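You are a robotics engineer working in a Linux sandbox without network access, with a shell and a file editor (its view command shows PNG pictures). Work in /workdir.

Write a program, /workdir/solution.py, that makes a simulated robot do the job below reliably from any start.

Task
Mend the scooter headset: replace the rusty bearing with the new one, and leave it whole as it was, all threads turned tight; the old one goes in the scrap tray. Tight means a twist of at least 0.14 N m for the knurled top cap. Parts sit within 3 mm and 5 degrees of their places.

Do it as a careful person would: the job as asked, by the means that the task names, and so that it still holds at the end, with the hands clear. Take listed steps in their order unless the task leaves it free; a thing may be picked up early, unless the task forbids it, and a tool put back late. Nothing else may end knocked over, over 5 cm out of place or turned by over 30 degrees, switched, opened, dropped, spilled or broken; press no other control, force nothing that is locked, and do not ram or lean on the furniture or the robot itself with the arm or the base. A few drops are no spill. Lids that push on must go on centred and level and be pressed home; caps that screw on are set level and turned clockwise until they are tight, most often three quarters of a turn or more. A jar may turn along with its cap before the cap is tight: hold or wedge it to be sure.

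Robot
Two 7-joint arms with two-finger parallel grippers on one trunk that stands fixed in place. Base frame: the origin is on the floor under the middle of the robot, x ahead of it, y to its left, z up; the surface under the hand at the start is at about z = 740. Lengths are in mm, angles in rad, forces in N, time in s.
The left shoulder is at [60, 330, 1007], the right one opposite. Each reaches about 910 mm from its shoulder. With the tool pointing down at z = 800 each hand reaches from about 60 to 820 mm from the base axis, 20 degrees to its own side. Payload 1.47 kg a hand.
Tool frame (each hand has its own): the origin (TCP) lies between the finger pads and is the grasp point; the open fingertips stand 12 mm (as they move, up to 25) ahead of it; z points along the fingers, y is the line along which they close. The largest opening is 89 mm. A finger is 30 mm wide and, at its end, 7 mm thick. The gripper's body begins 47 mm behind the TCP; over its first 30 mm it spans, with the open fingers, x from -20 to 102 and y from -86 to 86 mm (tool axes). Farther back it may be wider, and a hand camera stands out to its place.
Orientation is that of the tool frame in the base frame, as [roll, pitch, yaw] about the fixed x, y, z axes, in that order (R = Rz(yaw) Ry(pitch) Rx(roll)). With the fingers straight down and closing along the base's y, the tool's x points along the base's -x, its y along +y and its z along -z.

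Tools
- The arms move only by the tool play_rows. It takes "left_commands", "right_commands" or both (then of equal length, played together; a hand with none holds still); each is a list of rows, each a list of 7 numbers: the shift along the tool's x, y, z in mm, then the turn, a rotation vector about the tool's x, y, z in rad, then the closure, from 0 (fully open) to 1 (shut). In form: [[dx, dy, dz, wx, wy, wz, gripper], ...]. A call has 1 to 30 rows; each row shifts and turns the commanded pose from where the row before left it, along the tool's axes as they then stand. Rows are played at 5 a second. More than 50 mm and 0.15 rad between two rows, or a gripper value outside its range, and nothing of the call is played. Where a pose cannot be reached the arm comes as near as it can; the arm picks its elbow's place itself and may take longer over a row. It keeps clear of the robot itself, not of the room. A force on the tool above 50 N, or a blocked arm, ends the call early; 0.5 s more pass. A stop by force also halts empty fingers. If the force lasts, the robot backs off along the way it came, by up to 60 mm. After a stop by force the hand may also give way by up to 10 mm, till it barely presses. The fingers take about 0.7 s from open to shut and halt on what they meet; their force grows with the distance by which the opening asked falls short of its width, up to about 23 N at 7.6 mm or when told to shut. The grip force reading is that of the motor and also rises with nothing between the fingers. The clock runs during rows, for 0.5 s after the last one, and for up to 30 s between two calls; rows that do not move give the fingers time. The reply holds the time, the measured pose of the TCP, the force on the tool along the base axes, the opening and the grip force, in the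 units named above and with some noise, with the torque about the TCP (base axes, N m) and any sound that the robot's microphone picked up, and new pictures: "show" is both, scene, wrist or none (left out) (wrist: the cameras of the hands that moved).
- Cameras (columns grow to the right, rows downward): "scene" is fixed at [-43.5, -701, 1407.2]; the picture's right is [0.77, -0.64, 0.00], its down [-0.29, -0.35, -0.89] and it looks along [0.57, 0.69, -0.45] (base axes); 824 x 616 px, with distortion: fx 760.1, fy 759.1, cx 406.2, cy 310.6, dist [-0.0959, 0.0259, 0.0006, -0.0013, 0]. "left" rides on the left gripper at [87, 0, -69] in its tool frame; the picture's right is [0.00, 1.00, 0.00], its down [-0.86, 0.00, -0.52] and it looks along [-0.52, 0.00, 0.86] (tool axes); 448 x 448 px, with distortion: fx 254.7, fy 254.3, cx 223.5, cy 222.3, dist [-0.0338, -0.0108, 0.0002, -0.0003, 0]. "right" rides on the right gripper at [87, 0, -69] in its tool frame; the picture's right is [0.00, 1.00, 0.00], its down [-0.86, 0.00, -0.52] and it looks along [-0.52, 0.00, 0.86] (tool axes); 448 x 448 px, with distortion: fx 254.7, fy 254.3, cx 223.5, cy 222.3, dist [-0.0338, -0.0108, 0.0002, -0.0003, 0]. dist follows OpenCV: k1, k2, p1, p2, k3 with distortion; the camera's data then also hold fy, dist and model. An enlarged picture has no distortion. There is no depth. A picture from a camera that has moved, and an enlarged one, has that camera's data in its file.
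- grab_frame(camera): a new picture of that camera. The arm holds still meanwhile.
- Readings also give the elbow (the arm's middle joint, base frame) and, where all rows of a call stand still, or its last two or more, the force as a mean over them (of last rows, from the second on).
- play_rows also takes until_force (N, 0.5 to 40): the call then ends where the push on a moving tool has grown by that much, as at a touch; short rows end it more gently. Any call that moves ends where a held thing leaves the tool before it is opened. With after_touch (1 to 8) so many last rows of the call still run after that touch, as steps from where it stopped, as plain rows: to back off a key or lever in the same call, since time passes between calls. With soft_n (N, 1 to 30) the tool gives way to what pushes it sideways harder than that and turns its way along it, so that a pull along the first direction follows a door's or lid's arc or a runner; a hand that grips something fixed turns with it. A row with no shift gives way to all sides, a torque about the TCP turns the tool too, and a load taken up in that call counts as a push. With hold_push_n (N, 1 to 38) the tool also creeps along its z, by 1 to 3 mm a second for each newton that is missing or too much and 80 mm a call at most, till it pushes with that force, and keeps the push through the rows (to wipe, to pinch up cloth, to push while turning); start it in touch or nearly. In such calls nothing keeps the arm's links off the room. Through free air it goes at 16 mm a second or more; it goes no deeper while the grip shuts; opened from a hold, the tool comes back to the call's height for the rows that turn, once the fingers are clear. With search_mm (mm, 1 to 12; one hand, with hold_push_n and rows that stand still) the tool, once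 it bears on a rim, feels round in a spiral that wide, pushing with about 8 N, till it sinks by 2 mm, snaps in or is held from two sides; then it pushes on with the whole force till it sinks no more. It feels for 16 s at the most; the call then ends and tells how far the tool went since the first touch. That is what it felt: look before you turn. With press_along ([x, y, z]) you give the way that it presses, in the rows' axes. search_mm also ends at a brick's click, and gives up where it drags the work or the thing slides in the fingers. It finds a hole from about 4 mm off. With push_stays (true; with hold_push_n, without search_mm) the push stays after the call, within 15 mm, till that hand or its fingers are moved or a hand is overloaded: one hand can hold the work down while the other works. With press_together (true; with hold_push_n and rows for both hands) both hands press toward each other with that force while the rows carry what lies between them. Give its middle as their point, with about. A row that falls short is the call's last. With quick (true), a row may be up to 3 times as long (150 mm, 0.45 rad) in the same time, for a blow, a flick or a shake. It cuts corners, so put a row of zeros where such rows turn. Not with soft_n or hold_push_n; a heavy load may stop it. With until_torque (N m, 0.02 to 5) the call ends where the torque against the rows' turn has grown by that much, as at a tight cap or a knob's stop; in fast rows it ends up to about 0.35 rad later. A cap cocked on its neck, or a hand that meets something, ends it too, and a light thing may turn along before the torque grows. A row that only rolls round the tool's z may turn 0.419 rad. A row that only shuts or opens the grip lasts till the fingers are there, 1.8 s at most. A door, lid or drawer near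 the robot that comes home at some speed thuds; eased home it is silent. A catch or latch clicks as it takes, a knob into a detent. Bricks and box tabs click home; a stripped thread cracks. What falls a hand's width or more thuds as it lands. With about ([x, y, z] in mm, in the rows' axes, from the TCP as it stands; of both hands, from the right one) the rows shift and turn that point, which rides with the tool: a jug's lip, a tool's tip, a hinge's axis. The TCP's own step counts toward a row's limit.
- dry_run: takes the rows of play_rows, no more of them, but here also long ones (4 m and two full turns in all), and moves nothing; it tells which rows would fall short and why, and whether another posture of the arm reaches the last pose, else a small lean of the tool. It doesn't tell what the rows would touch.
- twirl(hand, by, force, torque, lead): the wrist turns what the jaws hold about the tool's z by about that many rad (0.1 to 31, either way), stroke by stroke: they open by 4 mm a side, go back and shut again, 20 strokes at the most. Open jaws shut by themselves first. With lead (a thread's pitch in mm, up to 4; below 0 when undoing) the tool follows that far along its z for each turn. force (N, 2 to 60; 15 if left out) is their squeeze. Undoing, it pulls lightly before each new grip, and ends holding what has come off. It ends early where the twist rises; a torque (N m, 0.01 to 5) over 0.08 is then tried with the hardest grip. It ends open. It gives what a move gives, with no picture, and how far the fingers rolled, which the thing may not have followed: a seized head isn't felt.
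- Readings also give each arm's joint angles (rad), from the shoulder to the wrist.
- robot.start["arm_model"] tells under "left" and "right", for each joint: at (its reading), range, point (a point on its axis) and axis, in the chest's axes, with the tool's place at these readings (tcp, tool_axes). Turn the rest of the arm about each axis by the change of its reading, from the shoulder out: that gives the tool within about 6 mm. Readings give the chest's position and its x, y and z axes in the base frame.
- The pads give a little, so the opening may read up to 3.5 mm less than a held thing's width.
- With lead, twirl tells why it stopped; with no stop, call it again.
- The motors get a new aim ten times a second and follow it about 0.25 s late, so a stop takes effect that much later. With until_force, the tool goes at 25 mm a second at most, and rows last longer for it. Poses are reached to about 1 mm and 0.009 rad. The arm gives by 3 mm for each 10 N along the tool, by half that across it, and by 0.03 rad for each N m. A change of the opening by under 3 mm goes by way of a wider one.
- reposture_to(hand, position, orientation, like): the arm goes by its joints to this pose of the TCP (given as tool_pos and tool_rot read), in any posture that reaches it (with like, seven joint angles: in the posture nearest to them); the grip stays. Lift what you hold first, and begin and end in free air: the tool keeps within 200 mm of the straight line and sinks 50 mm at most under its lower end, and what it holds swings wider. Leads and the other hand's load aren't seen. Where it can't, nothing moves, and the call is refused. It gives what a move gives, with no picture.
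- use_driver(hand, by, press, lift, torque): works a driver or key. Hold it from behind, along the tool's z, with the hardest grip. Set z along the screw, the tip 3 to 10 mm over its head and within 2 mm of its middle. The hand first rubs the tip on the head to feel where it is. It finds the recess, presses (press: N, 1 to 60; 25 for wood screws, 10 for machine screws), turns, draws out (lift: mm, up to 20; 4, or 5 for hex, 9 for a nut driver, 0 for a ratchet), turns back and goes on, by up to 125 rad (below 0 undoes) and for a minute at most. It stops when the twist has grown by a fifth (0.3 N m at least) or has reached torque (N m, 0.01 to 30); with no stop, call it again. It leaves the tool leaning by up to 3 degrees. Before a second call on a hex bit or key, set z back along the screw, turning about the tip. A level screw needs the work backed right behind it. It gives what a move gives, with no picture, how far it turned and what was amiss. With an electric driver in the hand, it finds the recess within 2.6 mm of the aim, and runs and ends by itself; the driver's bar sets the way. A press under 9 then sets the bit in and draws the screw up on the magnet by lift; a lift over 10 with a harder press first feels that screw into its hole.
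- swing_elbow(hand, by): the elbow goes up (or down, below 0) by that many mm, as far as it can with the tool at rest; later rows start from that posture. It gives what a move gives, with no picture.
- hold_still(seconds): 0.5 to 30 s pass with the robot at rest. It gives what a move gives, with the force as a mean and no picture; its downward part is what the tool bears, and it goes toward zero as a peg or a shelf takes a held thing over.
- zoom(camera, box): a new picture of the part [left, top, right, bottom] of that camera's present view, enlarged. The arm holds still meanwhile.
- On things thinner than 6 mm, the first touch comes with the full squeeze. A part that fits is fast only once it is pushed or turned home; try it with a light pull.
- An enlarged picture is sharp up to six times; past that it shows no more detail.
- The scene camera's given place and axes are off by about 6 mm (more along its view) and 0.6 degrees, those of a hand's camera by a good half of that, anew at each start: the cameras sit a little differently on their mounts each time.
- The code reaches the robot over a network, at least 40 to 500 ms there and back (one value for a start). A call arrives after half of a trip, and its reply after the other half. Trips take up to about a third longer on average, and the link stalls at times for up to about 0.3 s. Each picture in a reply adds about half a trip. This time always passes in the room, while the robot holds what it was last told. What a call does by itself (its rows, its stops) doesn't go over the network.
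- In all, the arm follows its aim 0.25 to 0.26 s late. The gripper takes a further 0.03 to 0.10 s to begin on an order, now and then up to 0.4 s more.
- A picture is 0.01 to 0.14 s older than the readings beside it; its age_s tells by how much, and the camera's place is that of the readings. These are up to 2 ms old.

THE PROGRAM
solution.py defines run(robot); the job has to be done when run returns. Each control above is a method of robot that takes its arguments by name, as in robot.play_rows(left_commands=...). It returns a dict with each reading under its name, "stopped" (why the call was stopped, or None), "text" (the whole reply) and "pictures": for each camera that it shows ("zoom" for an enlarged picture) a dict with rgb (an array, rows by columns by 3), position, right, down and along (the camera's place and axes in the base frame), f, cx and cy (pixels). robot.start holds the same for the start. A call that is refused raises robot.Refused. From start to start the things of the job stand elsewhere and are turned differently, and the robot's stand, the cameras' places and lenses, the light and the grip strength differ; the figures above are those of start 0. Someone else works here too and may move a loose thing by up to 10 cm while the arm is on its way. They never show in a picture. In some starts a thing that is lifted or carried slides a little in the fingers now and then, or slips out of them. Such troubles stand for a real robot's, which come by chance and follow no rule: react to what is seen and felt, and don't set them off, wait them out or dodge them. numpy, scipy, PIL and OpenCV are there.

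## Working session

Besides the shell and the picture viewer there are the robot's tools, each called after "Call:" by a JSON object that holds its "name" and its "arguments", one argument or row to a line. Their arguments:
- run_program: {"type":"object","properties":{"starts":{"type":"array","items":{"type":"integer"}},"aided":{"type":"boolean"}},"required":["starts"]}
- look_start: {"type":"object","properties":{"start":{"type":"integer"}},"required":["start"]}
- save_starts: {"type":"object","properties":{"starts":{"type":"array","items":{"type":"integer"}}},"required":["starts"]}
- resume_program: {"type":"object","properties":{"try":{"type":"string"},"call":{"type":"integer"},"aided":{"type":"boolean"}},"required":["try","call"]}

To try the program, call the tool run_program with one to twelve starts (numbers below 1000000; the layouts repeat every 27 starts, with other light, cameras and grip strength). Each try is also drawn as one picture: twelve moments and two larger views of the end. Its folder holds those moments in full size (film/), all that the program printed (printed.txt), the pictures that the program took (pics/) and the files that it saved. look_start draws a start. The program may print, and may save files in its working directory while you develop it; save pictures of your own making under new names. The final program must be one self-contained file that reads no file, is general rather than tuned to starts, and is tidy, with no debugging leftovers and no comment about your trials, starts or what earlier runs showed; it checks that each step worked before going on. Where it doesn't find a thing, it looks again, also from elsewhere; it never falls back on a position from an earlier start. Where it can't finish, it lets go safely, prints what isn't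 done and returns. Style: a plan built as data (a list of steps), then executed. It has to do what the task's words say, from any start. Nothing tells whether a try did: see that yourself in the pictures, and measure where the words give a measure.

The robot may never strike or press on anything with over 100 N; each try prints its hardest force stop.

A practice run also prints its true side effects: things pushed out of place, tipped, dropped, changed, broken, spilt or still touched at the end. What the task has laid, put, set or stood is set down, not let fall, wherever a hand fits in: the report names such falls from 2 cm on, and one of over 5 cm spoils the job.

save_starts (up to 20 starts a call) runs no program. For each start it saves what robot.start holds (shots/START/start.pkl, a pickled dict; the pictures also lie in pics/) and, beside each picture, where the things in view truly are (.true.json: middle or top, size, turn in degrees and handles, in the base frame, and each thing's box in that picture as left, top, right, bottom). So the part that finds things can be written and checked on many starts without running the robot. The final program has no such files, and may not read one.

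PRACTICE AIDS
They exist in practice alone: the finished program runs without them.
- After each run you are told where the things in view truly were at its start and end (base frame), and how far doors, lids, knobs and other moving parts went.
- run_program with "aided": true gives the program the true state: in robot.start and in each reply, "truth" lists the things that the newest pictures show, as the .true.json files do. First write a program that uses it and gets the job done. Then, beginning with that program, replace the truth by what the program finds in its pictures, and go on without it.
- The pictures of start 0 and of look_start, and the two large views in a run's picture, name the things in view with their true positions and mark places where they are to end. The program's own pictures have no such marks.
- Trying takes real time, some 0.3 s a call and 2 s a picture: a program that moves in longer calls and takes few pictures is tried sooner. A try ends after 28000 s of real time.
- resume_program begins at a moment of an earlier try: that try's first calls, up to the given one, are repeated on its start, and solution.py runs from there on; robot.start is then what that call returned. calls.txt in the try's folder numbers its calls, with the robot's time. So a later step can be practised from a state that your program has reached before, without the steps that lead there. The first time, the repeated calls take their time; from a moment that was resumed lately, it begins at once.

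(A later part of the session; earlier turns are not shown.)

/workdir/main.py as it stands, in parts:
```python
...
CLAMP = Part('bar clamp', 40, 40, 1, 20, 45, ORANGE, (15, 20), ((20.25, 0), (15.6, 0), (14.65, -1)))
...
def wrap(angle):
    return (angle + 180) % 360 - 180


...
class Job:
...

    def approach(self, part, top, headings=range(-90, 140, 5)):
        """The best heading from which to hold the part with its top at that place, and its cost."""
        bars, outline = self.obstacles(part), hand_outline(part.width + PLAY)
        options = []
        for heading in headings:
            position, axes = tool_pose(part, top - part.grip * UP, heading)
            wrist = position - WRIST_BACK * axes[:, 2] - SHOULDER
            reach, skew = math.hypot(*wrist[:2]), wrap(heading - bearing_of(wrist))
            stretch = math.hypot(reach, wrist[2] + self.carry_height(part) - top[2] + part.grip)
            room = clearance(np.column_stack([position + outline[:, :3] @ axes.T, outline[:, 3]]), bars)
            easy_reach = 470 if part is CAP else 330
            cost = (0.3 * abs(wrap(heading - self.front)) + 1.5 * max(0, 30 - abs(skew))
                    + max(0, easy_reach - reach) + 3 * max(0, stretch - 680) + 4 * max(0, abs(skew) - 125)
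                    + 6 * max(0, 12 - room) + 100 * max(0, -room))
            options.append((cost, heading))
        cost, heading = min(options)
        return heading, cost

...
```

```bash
        short = apart(here, point) < 25 and abs(wrap(heading - hand.heading)) < 20
        height = max(here[2], point[2]) if short else max(self.carry_height(part), point[2])
        raised = (hand.position + max(height - here[2], 0) * UP, hand.axes)
        hand.move(raised, tool_pose(part, at_height(point, height), heading), tool_pose(part, point, heading))

    def cap_heading(self, turn):
        return bearing_of(self.top - SHOULDER) + turn

    # ------------------------------------------------------------ looking round

    def rest_left_arm(self):
        self.hand.state = self.robot.reposture_to(hand='left', **LEFT_REST)
        if np.linalg.norm(np.subtract(self.hand.state['left_tool_pos'], LEFT_REST['position'])) > 30:
            raise Mishap('the left arm is not out of the way')

    def find_headset(self):
        hand, rays = self.hand, []
        hand.unwind(tool_pose(RING, np.array(LOOKOUTS[0], float), 90))
        for lookout in LOOKOUTS:
            hand.move(tool_pose(RING, np.array(lookout, float), 90))
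            ray = clamp_ray(hand.look())
            if ray is None:
                continue
            clamps = [point for point, gap in (crossing(ray, other) for other in rays) if gap < 15]
            if clamps:
                break
            rays.append(ray)
        else:
            raise Mishap('the headset is not to be seen')
        guess = clamps[0] + (CAP.seat + CLAMP.height / 2 - 5) * UP
        hand.move(tool_pose(RING, guess + 65 * UP, 90))
        view = hand.look_at(guess, 130)
        guess, score = spot_ring(view, CAP, guess, 35)
        guess, share = fit_circles(view, guess, CAP.edges, 2.5, 24)
        if score < 0.4 or share < 0.3:
            raise Mishap('the top cap is not to be seen')
        self.top = guess - CAP.seat * UP
        self.calibrate(CAP)
        self.rear = self.clamp_heading()

    def calibrate(self, part):
        """Looks at the topmost part from all sides, to learn its place and the camera's seat."""
        hand, pictures = self.hand, []
        for hold, heading in ((RING, self.cap_heading(-65)), (CAP, self.cap_heading(-50)),
                              (CAP, self.cap_heading(50)), (RING, self.cap_heading(0)), (RING, 90)):
            hand.move(tool_pose(hold, self.seat(part) + (22 if hold is RING else 16) * UP, heading))
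            pictures.append(hand.look_at(self.seat(part), 85).picture)
        mount, centre = hand.mount, self.seat(part)
        for span, depth in ((9, 10), (1, 2)):
            views = [View(picture, mount) for picture in pictures]
            fits = [fit_circles(view, centre, part.edges, span, depth) for view in views]
            mount, centre, miss = solve_mount(views, [fit[0] for fit in fits])
        if miss > 0.9 or min(fit[1] for fit in fits) < 0.25:
            raise Mishap(f'the views of the {part.name} do not agree')
        hand.mount, self.top = mount, centre - part.seat * UP

    def clamp_heading(self):
        self.travel(RING, self.top + 40 * UP, 90 if self.rear is None else self.front)
        return lug_heading(self.hand.look_at(self.seat(CLAMP), 90), self.seat(CLAMP))

    def overlook(self):
        """Yields wide pictures of the board from several places."""
        for side, back in ((110, 60), (130, -70), (130, 250), (20, 130), (-70, 250)):
            self.travel(RING, self.beside_scooter(side, back, BOARD_DROP + 60), self.front)
            yield self.hand.look()

    def find_tray(self):
        for view in self.overlook():
            corners = tray_corners(view, self.beside_scooter(70, 0, TRAY_RIM), 450)
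            if corners is not None:
                self.tray = corners
                return
        raise Mishap('the scrap tray is not to be seen')

    def search(self, part):
        """Finds roughly where a loose part lies."""
        for view in self.overlook():
            guess, score = spot_ring(view, part, self.beside_scooter(70, 80, part.height + 4), 520)
            if score > 0.08:
                guess, score = spot_ring(self.hand.look_at(guess, 150), part, guess, 40)
                if score > 0.4:
                    self.lying[part] = guess
                    return
        raise Mishap(f'the {part.name} is not to be seen')

    def locate(self, part):
        """Hovers over a loose part and measures its place; gives the heading from which to take it."""
        for _ in range(5):
            if self.lying.get(part) is None:
                self.search(part)
            guess = self.lying[part]
            heading = self.approach(part, guess)[0]
            self.travel(part, at_height(guess, max(guess[2] + 20, self.board + 55)), heading)
            view = self.hand.look_at(guess, 100)
            rough, score = spot_ring(view, part, guess, 25)
            if score < 0.4:
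                rough, score = spot_ring(self.hand.look(), part, guess, 150)
                self.lying[part] = rough if score > 0.3 else None
                continue
            top, share = fit_circles(view, rough, part.edges, 2.5, 14)
            level = min((self.board + support + part.height for support in SUPPORTS), key=lambda z: abs(z - top[2]))
            if abs(level - top[2]) < 3:
                top = view.position + (top - view.position) * (level - view.position[2]) / (top - view.position)[2]
            self.lying[part] = top
            if share > 0.4 and apart(top, guess) < 8:
                return heading
        raise Mishap(f'the {part.name} cannot be made out')

    def shows_on_top(self, part):
        """Whether the part's colour is seen at its seat."""
        self.travel(RING, self.top + 50 * unit(self.front + 180) + 30 * UP, self.front)
        view = self.hand.look_at(self.seat(part), 100)
        near_side = unit(self.rear + np.arange(-60, 61, 5.0))
        face = self.seat(part) + np.linspace(part.band[0] + 0.7, part.band[1] - 0.7, 4)[:, None, None] * near_side
        return view.sample(view.likeness(part.colour), face).mean() > 0.45

    def see_in_hand(self, part):
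        """Measures how the part sits in the fingers."""
        hand = self.hand
        expected = hand.point(part) + part.grip * UP
        view = hand.look_at(expected, 85)
        top, share = fit_circles(view, expected, part.edges, 6, 8)
        if share < 0.3:
            raise Mishap(f'the {part.name} does not sit right in the fingers')
        self.offset = (top - hand.point(part)) @ hand.axes
        return view

    def held_top(self, part):
        return self.hand.point(part) + self.hand.axes @ self.offset

    def held_pose(self, part, top, heading):
        """The pose that has the held part's top centre at top."""
        position, axes = tool_pose(part, top, heading)
        return position - axes @ self.offset, axes

    # ------------------------------------------------------------ taking and leaving parts

    def close_on(self, part, top, heading):
        """Comes down round the part with open fingers and takes hold of it."""
        hand = self.hand
        hand.set_opening(part.width + PLAY)
        for rise in (0, 0.8):
            pose = tool_pose(part, top + (rise - part.grip) * UP, heading)
            if hand.move(pose, step=10, until_force=8):
                hand.shift(25 * UP)
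                raise Mishap(f'something is in the way of the fingers at the {part.name}')
            hand.trim(pose)
            if hand.grasp(part):
                return
            hand.set_opening(part.width + PLAY)
        hand.shift(25 * UP)
        raise Mishap(f'the fingers did not close on the {part.name}')

    def pull_off(self, part):
        hand = self.hand
        heading = self.clamp_heading() + 180 if part is CLAMP else self.front
        if not self.shows_on_top(part):
            raise Mishap(f'the {part.name} is not on top of the stack')
        above = self.top + 25 * UP
        self.travel(part, above, heading)
        hand.trim(tool_pose(part, above, heading))
        self.close_on(part, self.seat(part), heading)
        clear = tool_pose(part, self.top + (part.height - part.grip + 12) * UP, heading)
        for force in (8, 10, 12, 14):
            if not hand.move(clear, step=5, until_force=force):
                self.stack.remove(part)
                return
        hand.set_opening(part.width + PLAY)
        raise Mishap(f'the {part.name} sticks on the steerer')

    def pick_up(self, part):
        self.hand.set_opening(part.width + PLAY)
        heading = self.locate(part)
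        self.close_on(part, self.lying[part], heading)
        del self.lying[part]
        self.hand.shift(25 * UP, step=10)

    def take(self, part):
        """Gets the part into the hand from wherever it is."""
        if self.hand.load is not part:
            if part not in self.stack:
                self.pick_up(part)
            elif part is CAP:
                self.unscrew_cap()
            else:
                self.pull_off(part)
        self.see_in_hand(part)

    def set_down(self, part, top, heading, play=PLAY):
        """Lowers the held part till it stands, lets go and rises."""
        hand = self.hand
        self.see_in_hand(part)
        hand.move(self.held_pose(part, top + 30 * UP, heading))
        touched = hand.move(self.held_pose(part, top - 6 * UP, heading), step=3, until_force=2.5)
        if not touched or abs(self.held_top(part)[2] - top[2]) > 4:
            hand.shift(30 * UP)
            raise Mishap(f'the {part.name} did not come to stand where it should')
        self.lying[part] = at_height(self.held_top(part), top[2])
        hand.set_opening(part.width + play)
        hand.shift(45 * UP, step=15)

    def put_aside(self, part):
        self.take(part)
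        top = self.free_spot(part)
        self.travel(part, top + 60 * UP, self.front)
        self.set_down(part, top, self.front)
        if spot_ring(self.hand.look_at(top, 100), part, top, 15)[1] < 0.4:
            raise Mishap(f'the {part.name} is not where it was set down')

    def scrap(self, part):
        hand = self.hand
        self.take(part)
        for _ in range(4):
            top = at_height(self.tray.mean(0), self.board + TRAY_FLOOR + part.height)
            heading = self.approach(part, top)[0]
            self.travel(part, top + 75 * UP, heading)
            corners = tray_corners(hand.look(), self.tray.mean(0), 200)
            if corners is None:
                self.find_tray()
                continue
            self.tray = corners
            if apart(corners.mean(0), top) < 12:
                break
        else:
            raise Mishap('the scrap tray cannot be made out')
        top = at_height(self.tray.mean(0), top[2])
        self.set_down(part, top, heading, play=12)
        found, share = fit_circles(hand.look_at(top, 100), top, part.edges, 8, 4)
        if share < 0.3:
            raise Mishap(f'the {part.name} is not seen in the tray')

    def thread_on(self, part, heading):
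        """Lowers the held part over the steerer, or the cap into it, till it is seated."""
        hand = self.hand
        mouth = self.top + part.height * UP
        entered = 4 if part is CAP else 5
        for _ in range(3):
            hand.move(self.held_pose(part, mouth + 6 * UP, heading))
            view = self.see_in_hand(part)
            if part is CLAMP:
                heading = hand.heading + wrap(self.rear - lug_heading(view, self.held_top(part)))
            pose = self.held_pose(part, mouth + 3 * UP, heading)
            hand.move(pose)
            hand.trim(pose, 0.25)
            hand.move(self.held_pose(part, mouth - 9 * UP, heading), step=2, until_force=3.5)
            if self.held_top(part)[2] < mouth[2] - entered:
                break
        else:
            hand.shift(15 * UP)
            raise Mishap(f'the {part.name} does not go on')
        if part is CAP:
            return
        for force in (6, 7, 8, 9, 10, 12):
            hand.move(self.held_pose(part, self.seat(part) - 3 * UP, heading), step=4, until_force=force)
            if self.held_top(part)[2] < self.seat(part)[2] + 1.8:
                return
        raise Mishap(f'the {part.name} does not go down to its seat')

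    def fit(self, part):
        hand = self.hand
        self.take(part)
        heading = self.cap_heading(STROKE / 2) if part is CAP else self.front
        self.travel(part, at_height(self.top, self.carry_height(part)), heading)
        self.thread_on(part, heading)
        self.stack.append(part)
        if part is CAP:
            return
        hand.set_opening(part.width + PLAY)
        hand.move((hand.position + (self.top[2] + 30 - hand.point(part)[2]) * UP, hand.axes), step=20)
        if not self.shows_on_top(part):
            raise Mishap(f'the {part.name} is not seen at its seat')

    # ------------------------------------------------------------ the cap

    def arc(self, height, start, end, pitch=THREAD_PITCH):
        """Poses that turn about the steerer from one heading to another, following the thread."""
        shares = np.linspace(0, 1, math.ceil(abs(end - start) / 7.9) + 1)[1:]
        return [tool_pose(CAP, at_height(self.top, height + pitch * (end - start) / 360 * share),
                          start + (end - start) * share) for share in shares]

    def regrip_cap(self, height, heading):
        hand = self.hand
        hand.set_opening(CAP.width + PLAY)
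        pose = tool_pose(CAP, at_height(self.top, height), heading)
        hand.move(*self.arc(height + 1, hand.heading, heading, 0), pose)
        hand.trim(pose, 0.5)
        if not hand.grasp(CAP):
            raise Mishap('the fingers did not close on the top cap')

    def unscrew_cap(self):
        hand = self.hand
        start, end = self.cap_heading(-STROKE / 2), self.cap_heading(STROKE / 2)
        height = self.seat(CAP)[2] - CAP.grip
        hand.set_opening(CAP.width + PLAY)
        self.travel(CAP, self.seat(CAP) + 12 * UP, self.cap_heading(0))
        hand.move(tool_pose(CAP, at_height(self.top, height + 1), self.cap_heading(0)), step=10, until_force=8)
        for stroke in range(30):
            self.regrip_cap(height + min(stroke * THREAD_PITCH * STROKE / 360, 4.5), start)
            hand.move(*self.arc(hand.point(CAP)[2], start, end))
            if not hand.shift(20 * UP, step=2, until_force=5 + max(0, hand.force[2])):
                self.stack.remove(CAP)
                return
        hand.set_opening(CAP.width + PLAY)
        raise Mishap('the top cap does not come off')

    def tighten_cap(self):
        hand = self.hand
        start, end = self.cap_heading(STROKE / 2), self.cap_heading(-STROKE / 2)
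        lowest = self.seat(CAP)[2] - CAP.grip
        height = hand.point(CAP)[2] - 0.5
        for _ in range(24):
            if hand.move(*self.arc(height, hand.heading, end), until_torque=0.12):
                break
            height = max(height - THREAD_PITCH * STROKE / 360, lowest)
            self.regrip_cap(height, start)
        else:
            raise Mishap('the top cap does not get tight')
        self.regrip_cap(lowest, start)
        slack = hand.twist
        for _ in range(15):
            hand.move(*self.arc(lowest, hand.heading, hand.heading - 3))
            if hand.twist - slack > 2.2 * TIGHT:
                break
        twist = hand.twist - slack
        hand.set_opening(CAP.width + PLAY)
        hand.move(*self.arc(lowest + 1, hand.heading, self.cap_heading(0), 0))
        hand.shift(30 * UP)
        if twist < 1.3 * TIGHT:
            raise Mishap('the top cap is not tight')

    def check_headset(self):
        if abs(wrap(self.clamp_heading() - self.rear)) > 3.5:
            raise Mishap('the bar clamp has turned')
        top, share = fit_circles(self.hand.look_at(self.seat(CAP), 85), self.seat(CAP), CAP.edges, 3, 8)
        if share < 0.3 or top[2] > self.seat(CAP)[2] + 3:
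            raise Mishap('the top cap does not sit down on the clamp')

    def withdraw(self):
        self.travel(RING, self.beside_scooter(130, 120, BOARD_DROP + 130), self.front)
        self.hand.set_opening(89)


# ---------------------------------------------------------------- the plan

Step = namedtuple('Step', 'words action things')
UPPER_RINGS = (CLAMP, PURPLE, GOLD, COVER, BLUE)
PLAN = [
    Step('move the left arm out of the way', Job.rest_left_arm, ()),
    Step('find the headset', Job.find_headset, ()),
    Step('find the scrap tray', Job.find_tray, ()),
    Step('find the new bearing', Job.search, (NEW,)),
    Step('unscrew the top cap and put it aside', Job.put_aside, (CAP,)),
    Step('measure the open headset', Job.remeasure if False else Job.calibrate, (CLAMP,)),
    *[Step(f'take off the {part.name}', Job.put_aside, (part,)) for part in UPPER_RINGS],
    Step('put the rusty bearing in the scrap tray', Job.scrap, (OLD,)),
    *[Step(f'fit the {part.name}', Job.fit, (part,)) for part in (NEW, *reversed(UPPER_RINGS), CAP)],
    Step('screw the top cap tight', Job.tighten_cap, ()),
    Step('check the headset', Job.check_headset, ()),
    Step('take the hand away', Job.withdraw, ()),
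]


def run(robot):
    job = Job(robot)
    for number, step in enumerate(PLAN):
        try:
            step.action(job, *step.things)
        except (Mishap, robot.Refused) as trouble:
            print(f'Could not {step.words}: {trouble}.')
            return
    print('The headset is mended.')
E
python3 - <<'E'
import re
s=open('/workdir/main.py').read()
s=s.replace("Job.remeasure if False else Job.calibrate","Job.calibrate")
s=s.replace("""        hand, pictures = self.hand, []
        for hold""","""        hand, pictures = self.hand, []
        self.travel(RING, self.seat(part) + 40 * UP, self.cap_heading(0))
        for hold""")
open('/workdir/main.py','w').write(s)
E
cat > dev.py <<'E'


# ================= development harness =================
import pickle, sys, traceback, time
SHOTS, LOG, TRUTH = [], [], {}
def _callers():
    f = sys._getframe(2); out = []
    while f is not None:
        n = f.f_code.co_name
        if isinstance(f.f_locals.get('self'), Job):
            p = f.f_locals.get('part'); out.append(n + (':' + p.name.split()[0] if isinstance(p, Part) else ''))
        f = f.f_back
    return '<'.join(out[:2])
def r1(v): return np.round(np.array(v, float), 1).tolist()
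class Spy:
    def __init__(s, robot): s.r = robot; s.start = robot.start; s.Refused = robot.Refused; s.n = 0; s.t = 0; s.state = robot.start
    def __getattr__(s, name):
        fn = getattr(s.r, name)
        def call(**kw):
            s.n += 1; who = _callers(); r = fn(**kw)
            for t in r.get('truth') or []: TRUTH[t['name']] = t
            if 'right_tool_pos' in r:
                s.state = r; s.t = r['t']; h = JOB[0].hand if JOB else None
                R = Rotation.from_euler('xyz', r['right_tool_rot']).as_matrix()
                extra = [l[:160] for l in r['text'].split('\n') if not l.startswith(('left_', 'right_', 'chest', 't:', 'right joints allow', 'left joints allow', 'truth'))]
                LOG.append(f"{s.n} t{s.t} {who} {name if name != 'play_rows' else len(kw['right_commands'])} { {k: round(v, 2) for k, v in kw.items() if k.startswith(('until', 'hold', 'soft'))} or ''} p{r['right_tool_pos']} h{bearing_of(R[:, 1]) + 90:.1f} w{r['right_grip_width']} F{r.get('right_mean force', r['right_ft_force'])} T{r['right_wrist_torque'][2]} q{np.round(r['right_joint angles'], 2).tolist()} {extra or ''}")
            for k, p in (r.get('pictures') or {}).items():
                q = dict(p); q['rgb'] = cv2.imencode('.png', p['rgb'])[1]
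                SHOTS.append(dict(tag=who, n=s.n, pic=q, pos=s.state['right_tool_pos'], rot=s.state['right_tool_rot'], truth=r.get('truth'), mount=JOB[0].hand.mount.copy(), top=JOB[0].top))
                LOG.append(f"{s.n} PIC {len(SHOTS) - 1} {who}")
            return r
        return call
JOB = []
def _spy(name, fmt):
    fn = globals()[name]
    def wrapped(*a):
        out = fn(*a); LOG.append(f'      {name} {fmt(a, out)}'); return out
    globals()[name] = wrapped
_spy('fit_circles', lambda a, o: f'{np.round(o[0], 2).tolist()} d{r1(o[0] - a[1])} share {o[1]:.2f}')
_spy('spot_ring', lambda a, o: f'{a[1].name} {r1(o[0])} d{r1(o[0] - a[2])} score {o[1]:.2f}')
_spy('solve_mount', lambda a, o: f'{np.round(o[0][:3], 2)} {np.round(np.degrees(o[0][3:]), 2)} {np.round(o[1], 2)} miss {o[2]:.2f}')
_spy('lug_heading', lambda a, o: f'{o:.1f}')
_spy('tray_corners', lambda a, o: None if o is None else f'{r1(o.mean(0))} {r1([apart(o[0], o[1]), apart(o[1], o[2])])}')
_init = Job.__init__
def _job_init(self, robot): _init(self, robot); JOB.append(self)
Job.__init__ = _job_init
_minit = Mishap.__init__
def _mishap(self, *a):
    _minit(self, *a); n = JOB[0].robot.n
    LOG.append(f'!!! {a[0]}'); print(f'  ! call {n} t{JOB[0].robot.t} {_callers()}: {a[0][:90]}')
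Mishap.__init__ = _mishap
_run = run
def run(robot):
    spy = Spy(robot)
    try: _run(spy)
    except Exception: print(traceback.format_exc()[-900:])
    finally:
        print('calls', spy.n, 'pics', len(SHOTS), 't', spy.t)
        open('log.txt', 'w').write('\n'.join(LOG) + '\n'); pickle.dump(SHOTS, open('shots.pkl', 'wb'))
E
cat > shots.py <<'E'
import sys, pickle, glob, cv2
from PIL import Image, ImageDraw
def sheet(items,out,cols=5,size=380):
    rows=(len(items)+cols-1)//cols
    W=Image.new('RGB',(cols*size,rows*size))
    for n,(t,a) in enumerate(items):
        im=Image.fromarray(a); im=im.resize((size,int(size*im.height/im.width)),Image.LANCZOS); ImageDraw.Draw(im).text((3,3),t,fill=(255,255,0))
        W.paste(im,((n%cols)*size,(n//cols)*size))
    W.save(out)
def load(run):
    S=pickle.load(open(f'runs/{run}/shots.pkl','rb'))
    for s in S:
        if s['pic']['rgb'].ndim<3: s['pic']['rgb']=cv2.imdecode(s['pic']['rgb'],1)
    return S
if __name__=='__main__':
    S=load(sys.argv[1])
    if len(sys.argv)==2: print([(i,s['tag'][:24]) for i,s in enumerate(S)])
    else:
        idx=eval(sys.argv[2]); sheet([(f"{i} {S[i]['tag']}",S[i]['pic']['rgb']) for i in idx],'view/a.png',*(map(int,sys.argv[3:])))
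E
cat > t7.py <<'E'
from main import *
import main, json, glob, ik, time
from geo import load
np.set_printoptions(precision=2,suppress=True,linewidth=170)
class R: pass
for s in (0,1,3,5,9,11,13,15,18,19,24,25,26):
    T={}
    for f in glob.glob(f'shots/{s}/pics/*.true.json'):
        for t in json.load(open(f))['things']: T[t['name']]=t
    r=R(); r.start=load(s); j=Job(r); j.top=at_height(T['knurled top cap']['centre'],1057); j.rear=-90
    c=at_height(T['scrap tray']['top'],777); y=T['scrap tray']['yaw']
    j.tray=np.array([c+a*65*unit(y)+b*50*unit(y+90) for a,b in ((1,1),(1,-1),(-1,-1),(-1,1))])
    j.lying[NEW]=at_height(T['new bearing']['centre'],771); j.stack=[]
    q0,e=ik.solve(EASY_POSTURE,*tool_pose(RING,j.top+30*UP,90),n=50)
    def sim(part,top,h):
        q,Q=ik.path(q0,[tool_pose(part,at_height(top,j.carry_height(part)),h),tool_pose(part,top-part.grip*UP,h)])
        return 'J4 %.2f J6 %.2f J7 %.2f e%.0f'%(Q[:,3].max(),Q[:,5].min(),np.abs(Q[:,6]).max(),Q[:,7].max()*1000)
    print(s,j.top,'tray',c-j.top,y)
    t0=time.time()
    for p in (CAP,)+UPPER_RINGS:
        j.lying[p]=j.free_spot(p)
    for p in (CAP,)+UPPER_RINGS+(NEW,):
        h,cost=j.approach(p,j.lying[p]); print('   %-14s'%p.name,(j.lying[p]-j.top)[:2],h,'%.0f'%cost,sim(p,j.lying[p],h))
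    top=at_height(c,765); h,cost=j.approach(OLD,top); print('   tray',h,'%.0f'%cost,sim(OLD,top,h))
E
python3 t7.py
```

```text
0 [ 471.   16. 1057.] tray [ -21.  158. -280.] -149.0
   top cap        [-150.  230.] 95 2 J4 1.95 J6 0.41 J7 1.40 e0
   bar clamp      [-150.   40.] 90 0 J4 2.56 J6 0.48 J7 2.49 e0
   purple spacer  [-150.  290.] 90 0 J4 1.97 J6 -0.17 J7 1.52 e0
   gold spacer    [-150. -350.] 90 11 J4 2.72 J6 1.06 J7 2.81 e0
   dust cover     [-150.  -40.] 115 8 J4 2.53 J6 0.84 J7 2.56 e0
   centring ring  [-150. -410.] 80 9 J4 2.68 J6 1.07 J7 2.87 e0
   new bearing    [-160.  150.] 90 0 J4 2.29 J6 0.28 J7 2.47 e0
   tray -25 65 J4 2.18 J6 0.36 J7 2.28 e0
1 [ 521.  -34. 1057.] tray [ -43.  157. -280.] -154.0
   top cap        [-150.  230.] 90 0 J4 1.93 J6 0.38 J7 1.50 e0
   bar clamp      [-150.   -0.] 90 0 J4 2.61 J6 0.65 J7 2.48 e0
   purple spacer  [-150. -230.] 90 0 J4 2.67 J6 0.99 J7 2.70 e0
   gold spacer    [-150.   80.] 90 0 J4 2.46 J6 0.54 J7 2.49 e0
   dust cover     [-150. -300.] 90 0 J4 2.57 J6 1.11 J7 2.77 e0
   centring ring  [-150. -170.] 90 14 J4 2.72 J6 0.89 J7 2.65 e0
   new bearing    [-160.  150.] 35 16 J4 2.54 J6 -0.46 J7 1.48 e0
   tray -35 49 J4 2.18 J6 0.36 J7 2.35 e0
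3 [ 621.  -34. 1057.] tray [ -15.  210. -280.] 90.0
   top cap        [-150.   20.] 90 0 J4 2.19 J6 0.48 J7 1.52 e0
   bar clamp      [-150. -100.] 90 0 J4 2.37 J6 0.88 J7 2.44 e0
   purple spacer  [-150. -180.] 90 0 J4 2.36 J6 0.98 J7 2.56 e0
   gold spacer    [-150. -240.] 90 0 J4 2.31 J6 1.07 J7 2.60 e0
   dust cover     [-150. -310.] 90 0 J4 2.22 J6 1.18 J7 2.66 e0
   centring ring  [-150.   80.] 90 0 J4 2.17 J6 0.61 J7 2.31 e0
   new bearing    [-160.  150.] 90 0 J4 2.06 J6 0.50 J7 2.19 e0
   tray 20 21 J4 1.69 J6 -0.03 J7 1.49 e0
5 [ 471.   16. 1057.] tray [ -32.  153. -280.] 10.0
   top cap        [-150.  230.] 95 2 J4 1.95 J6 0.41 J7 1.40 e0
   bar clamp      [-150.   40.] 90 0 J4 2.56 J6 0.48 J7 2.49 e0
   purple spacer  [-150.  290.] 90 0 J4 1.97 J6 -0.17 J7 1.52 e0
   gold spacer    [-150. -350.] 90 11 J4 2.72 J6 1.06 J7 2.81 e0
   dust cover     [-150.  -40.] 115 8 J4 2.53 J6 0.84 J7 2.56 e0
   centring ring  [-150. -410.] 80 9 J4 2.68 J6 1.07 J7 2.87 e0
   new bearing    [-160.  150.] 90 0 J4 2.29 J6 0.28 J7 2.47 e0
   tray 10 73 J4 2.16 J6 0.36 J7 2.13 e0
9 [ 471.   16. 1057.] tray [-168.    6. -280.] 103.0
   top cap        [-150.  230.] 95 2 J4 1.95 J6 0.41 J7 1.40 e0
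   bar clamp      [-150. -350.] 90 11 J4 2.72 J6 1.05 J7 2.71 e0
   purple spacer  [-150.  290.] 90 0 J4 1.97 J6 -0.17 J7 1.52 e0
   gold spacer    [-150. -270.] 90 49 J4 2.86 J6 0.89 J7 2.70 e0
   dust cover     [-150. -430.] 75 6 J4 2.68 J6 1.05 J7 2.91 e0
   centring ring  [-150. -100.] 90 61 J4 2.84 J6 0.66 J7 2.63 e0
   new bearing    [-160.  150.] 90 0 J4 2.29 J6 0.28 J7 2.47 e0
   tray 5 26 J4 2.66 J6 0.09 J7 1.40 e0
11 [ 571.   67. 1057.] tray [ -15.  209. -280.] 90.0
   top cap        [-150.  -10.] 90 0 J4 2.20 J6 0.39 J7 1.35 e0
   bar clamp      [-150. -100.] 90 0 J4 2.45 J6 0.70 J7 2.42 e0
   purple spacer  [-150. -180.] 90 0 J4 2.53 J6 0.81 J7 2.54 e0
   gold spacer    [-150. -240.] 90 0 J4 2.55 J6 0.89 J7 2.59 e0
   dust cover     [-150.   60.] 90 0 J4 2.15 J6 0.45 J7 2.30 e0
   centring ring  [-150. -300.] 90 0 J4 2.53 J6 0.98 J7 2.63 e0
   new bearing    [-160.  149.] 90 0 J4 1.94 J6 0.27 J7 2.07 e0
   tray 25 33 J4 1.62 J6 0.11 J7 1.34 e0
13 [ 521.  -34. 1057.] tray [-173.    4. -280.] -131.0
   top cap        [-150.  230.] 90 0 J4 1.93 J6 0.38 J7 1.50 e0
   bar clamp      [-150. -230.] 90 0 J4 2.67 J6 0.99 J7 2.63 e0
   purple spacer  [-150. -310.] 90 0 J4 2.54 J6 1.13 J7 2.78 e0
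   gold spacer    [-150.  290.] 90 0 J4 1.92 J6 0.03 J7 2.06 e0
   dust cover     [-150. -150.] 90 17 J4 2.72 J6 0.86 J7 2.65 e0
   centring ring  [-150. -370.] 80 3 J4 2.51 J6 1.18 J7 2.79 e0
   new bearing    [-160.  150.] 90 0 J4 2.32 J6 0.41 J7 2.40 e0
   tray 115 8 J4 2.46 J6 0.87 J7 2.52 e0
15 [ 621.  -34. 1057.] tray [   2.  136. -280.] 173.0
   top cap        [-150.   20.] 90 0 J4 2.19 J6 0.48 J7 1.52 e0
   bar clamp      [-150. -100.] 90 0 J4 2.37 J6 0.88 J7 2.44 e0
   purple spacer  [-150. -180.] 90 0 J4 2.36 J6 0.98 J7 2.56 e0
   gold spacer    [-150. -240.] 90 0 J4 2.31 J6 1.07 J7 2.60 e0
   dust cover     [-150. -310.] 90 0 J4 2.22 J6 1.18 J7 2.66 e0
   centring ring  [-150.   80.] 90 0 J4 2.17 J6 0.61 J7 2.31 e0
   new bearing    [-160.  150.] 90 0 J4 2.06 J6 0.50 J7 2.19 e0
   tray -5 80 J4 1.80 J6 0.30 J7 1.59 e0
18 [ 571.   66. 1057.] tray [-152.  -18. -280.] 38.0
   top cap        [-150. -150.] 135 24 J4 2.26 J6 0.79 J7 2.25 e0
   bar clamp      [-150. -230.] 90 0 J4 2.55 J6 0.88 J7 2.52 e0
   purple spacer  [-150. -310.] 90 0 J4 2.52 J6 1.00 J7 2.64 e0
   gold spacer    [-150. -370.] 90 0 J4 2.45 J6 1.09 J7 2.69 e0
   dust cover     [-150.  220.] 90 0 J4 1.70 J6 0.17 J7 1.76 e0
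   centring ring  [-150. -430.] 90 0 J4 2.35 J6 1.13 J7 2.74 e0
   new bearing    [-160.  150.] 90 0 J4 1.94 J6 0.27 J7 2.07 e0
   tray 105 4 J4 2.21 J6 0.74 J7 2.35 e0
19 [ 521.   66. 1057.] tray [ -40.  178. -280.] -15.0
   top cap        [-150.   40.] 90 0 J4 2.21 J6 0.32 J7 1.33 e0
   bar clamp      [-150. -100.] 90 0 J4 2.61 J6 0.66 J7 2.48 e0
   purple spacer  [-150.  -20.] 90 0 J4 2.46 J6 0.54 J7 2.49 e0
   gold spacer    [-150. -330.] 90 0 J4 2.67 J6 0.99 J7 2.70 e0
   dust cover     [-150. -400.] 90 0 J4 2.57 J6 1.06 J7 2.78 e0
   centring ring  [-150.  260.] 90 0 J4 1.72 J6 0.03 J7 1.53 e0
   new bearing    [-160.  150.] 40 16 J4 2.07 J6 0.33 J7 2.15 e0
   tray 70 19 J4 1.80 J6 -0.19 J7 1.35 e0
24 [ 571.   17. 1057.] tray [-153.  -48. -280.] 89.0
   top cap        [-150. -460.] 95 55 J4 2.41 J6 0.84 J7 2.49 e0
   bar clamp      [-150. -170.] 90 0 J4 2.55 J6 0.87 J7 2.51 e0
   purple spacer  [-150. -250.] 90 0 J4 2.53 J6 0.98 J7 2.63 e0
   gold spacer    [-150.   70.] 90 0 J4 2.24 J6 0.51 J7 2.36 e0
   dust cover     [-150. -320.] 90 0 J4 2.45 J6 1.09 J7 2.69 e0
   centring ring  [-150. -390.] 90 0 J4 2.33 J6 1.19 J7 2.75 e0
   new bearing    [-160.  149.] 90 0 J4 2.08 J6 0.36 J7 2.21 e0
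   tray 5 26 J4 2.71 J6 -0.30 J7 1.44 e0
25 [ 471.   16. 1057.] tray [-171.   42. -280.] -171.0
   top cap        [-150.  230.] 95 2 J4 1.95 J6 0.41 J7 1.40 e0
   bar clamp      [-150. -350.] 90 11 J4 2.72 J6 1.05 J7 2.71 e0
   purple spacer  [-150.  290.] 90 0 J4 1.97 J6 -0.17 J7 1.52 e0
   gold spacer    [-150.  -50.] 120 36 J4 2.50 J6 0.90 J7 2.57 e0
   dust cover     [-150. -270.] 90 49 J4 2.86 J6 0.89 J7 2.71 e0
   centring ring  [-150. -430.] 75 6 J4 2.67 J6 1.06 J7 2.90 e0
   new bearing    [-160.  150.] 90 0 J4 2.29 J6 0.28 J7 2.47 e0
   tray 95 2 J4 2.58 J6 0.52 J7 2.54 e0
26 [ 521.   16. 1057.] tray [ -42.  162. -280.] 163.0
   top cap        [-150.  230.] 90 0 J4 1.78 J6 0.46 J7 1.42 e0
   bar clamp      [-150.  -50.] 90 0 J4 2.61 J6 0.66 J7 2.48 e0
   purple spacer  [-150.   30.] 90 0 J4 2.46 J6 0.54 J7 2.49 e0
   gold spacer    [-150. -280.] 90 0 J4 2.67 J6 0.99 J7 2.70 e0
   dust cover     [-150. -350.] 90 0 J4 2.57 J6 1.11 J7 2.78 e0
   centring ring  [-150.   90.] 90 0 J4 2.32 J6 0.44 J7 2.43 e0
   new bearing    [-160.  150.] 30 23 J4 2.29 J6 -0.28 J7 1.56 e0
   tray 35 62 J4 1.99 J6 0.07 J7 2.28 e0
```

```bash
cd /workdir; python3 - <<'E'
s=open('main.py').read()
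s=s.replace("headings=range(-90, 140, 5)","headings=range(-90, 111, 5)").replace("cost = (0.3 * abs(wrap(heading - self.front))","cost = (0.3 * abs(heading - self.front) + 3 * max(0, heading - self.front)")
s=s.replace("""        heading = self.approach""","""        heading = self.approach""")
s=s.replace("""            heading = self.approach(part, guess)[0]
""","""            heading = self.front if part is CLAMP else self.approach(part, guess)[0]
""")
open('main.py','w').write(s)
E
cat main.py dev.py > solution.py
```

```text
(no output)
```

Call:
{"name": "run_program", "arguments": {
  "starts": [9,3],
  "aided": true
}}

```text
start 9: the program ran to its end; ended at 263 s after 145 calls; force stops 0; side effects: none; picture: runs/014_start9/film.png
truly, at the start (base frame, mm): new bearing middle [311.0, 166.0, 766.0], turned -90.0 degrees; black dust cover middle [471.0, 16.0, 993.0], turned -90.0 degrees; gold headset spacer middle [471.0, 16.0, 1004.0], turned -90.0 degrees; purple headset spacer middle [471.0, 16.0, 1013.0], turned -90.0 degrees; orange bar clamp middle [471.0, 11.0, 1038.0], turned -90.0 degrees; knurled top cap middle [471.0, 16.0, 1059.0], turned -90.0 degrees; rusty bearing middle [471.0, 16.0, 981.0], turned -90.0 degrees; scrap tray top [303.0, 22.0, 756.0], turned 103.0 degrees; teal scooter middle [471.0, -194.0, 906.0], turned -90.0 degrees
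truly, at the end (base frame, mm): new bearing middle [311.0, 166.0, 766.0], turned -90.0 degrees; black dust cover middle [471.0, 16.0, 993.0], turned -90.0 degrees; gold headset spacer middle [471.0, 16.0, 1004.0], turned -90.0 degrees; purple headset spacer middle [471.0, 16.0, 1013.0], turned -90.0 degrees; orange bar clamp middle [471.0, 10.0, 1038.0], turned -90.0 degrees; knurled top cap middle [318.0, 242.0, 765.0], turned 13.0 degrees; rusty bearing middle [471.0, 16.0, 981.0], turned -90.0 degrees; scrap tray top [303.0, 22.0, 756.0], turned 103.0 degrees; scrap tray middle [303.0, 22.0, 764.0], turned -77.0 degrees
  ! call 145 t263.2 travel:purple<calibrate:bar: the arm fell short of its aim
Could not measure the open headset: the arm fell short of its aim.
calls 145 pics 15 t 263.2

start 3: the program ran to its end; ended at 630 s after 325 calls; force stops 0; side effects: none; picture: runs/014_start3/film.png
truly, at the start (base frame, mm): new bearing middle [461.0, 116.0, 766.0], turned -90.0 degrees; black dust cover middle [621.0, -34.0, 993.0], turned -90.0 degrees; gold headset spacer middle [621.0, -34.0, 1004.0], turned -90.0 degrees; purple headset spacer middle [621.0, -34.0, 1013.0], turned -90.0 degrees; orange bar clamp middle [621.0, -39.0, 1038.0], turned -90.0 degrees; knurled top cap middle [621.0, -34.0, 1059.0], turned -90.0 degrees; rusty bearing middle [621.0, -34.0, 981.0], turned -90.0 degrees; scrap tray top [606.0, 176.0, 756.0], turned 90.0 degrees; teal scooter middle [621.0, -244.0, 906.0], turned -90.0 degrees
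truly, at the end (base frame, mm): new bearing middle [622.0, -33.0, 981.0], turned -90.0 degrees; blue centring ring middle [462.0, -333.0, 756.0], turned -91.0 degrees; black dust cover middle [472.0, 47.0, 757.0], turned -92.0 degrees; gold headset spacer middle [472.0, -274.0, 757.0], turned -91.0 degrees; purple headset spacer middle [471.0, -212.0, 757.0], turned -90.0 degrees; orange bar clamp middle [473.0, -138.0, 772.0], turned -91.0 degrees; knurled top cap middle [471.0, -24.0, 765.0], turned 27.0 degrees; rusty bearing middle [607.0, 177.0, 760.0], turned -161.0 degrees; scrap tray top [606.0, 177.0, 756.0], turned 90.0 degrees; teal scooter middle [621.0, -243.0, 906.0], turned -90.0 degrees; repair board middle [546.0, -113.0, 787.0], turned -90.0 degrees; headset leaflet middle [898.0, -202.0, 873.0], turned -75.0 degrees
  ! call 325 t629.9 close_on:centring<pick_up:centring: the fingers did not close on the centring ring
Could not fit the centring ring: the fingers did not close on the centring ring.
calls 325 pics 51 t 629.9
```

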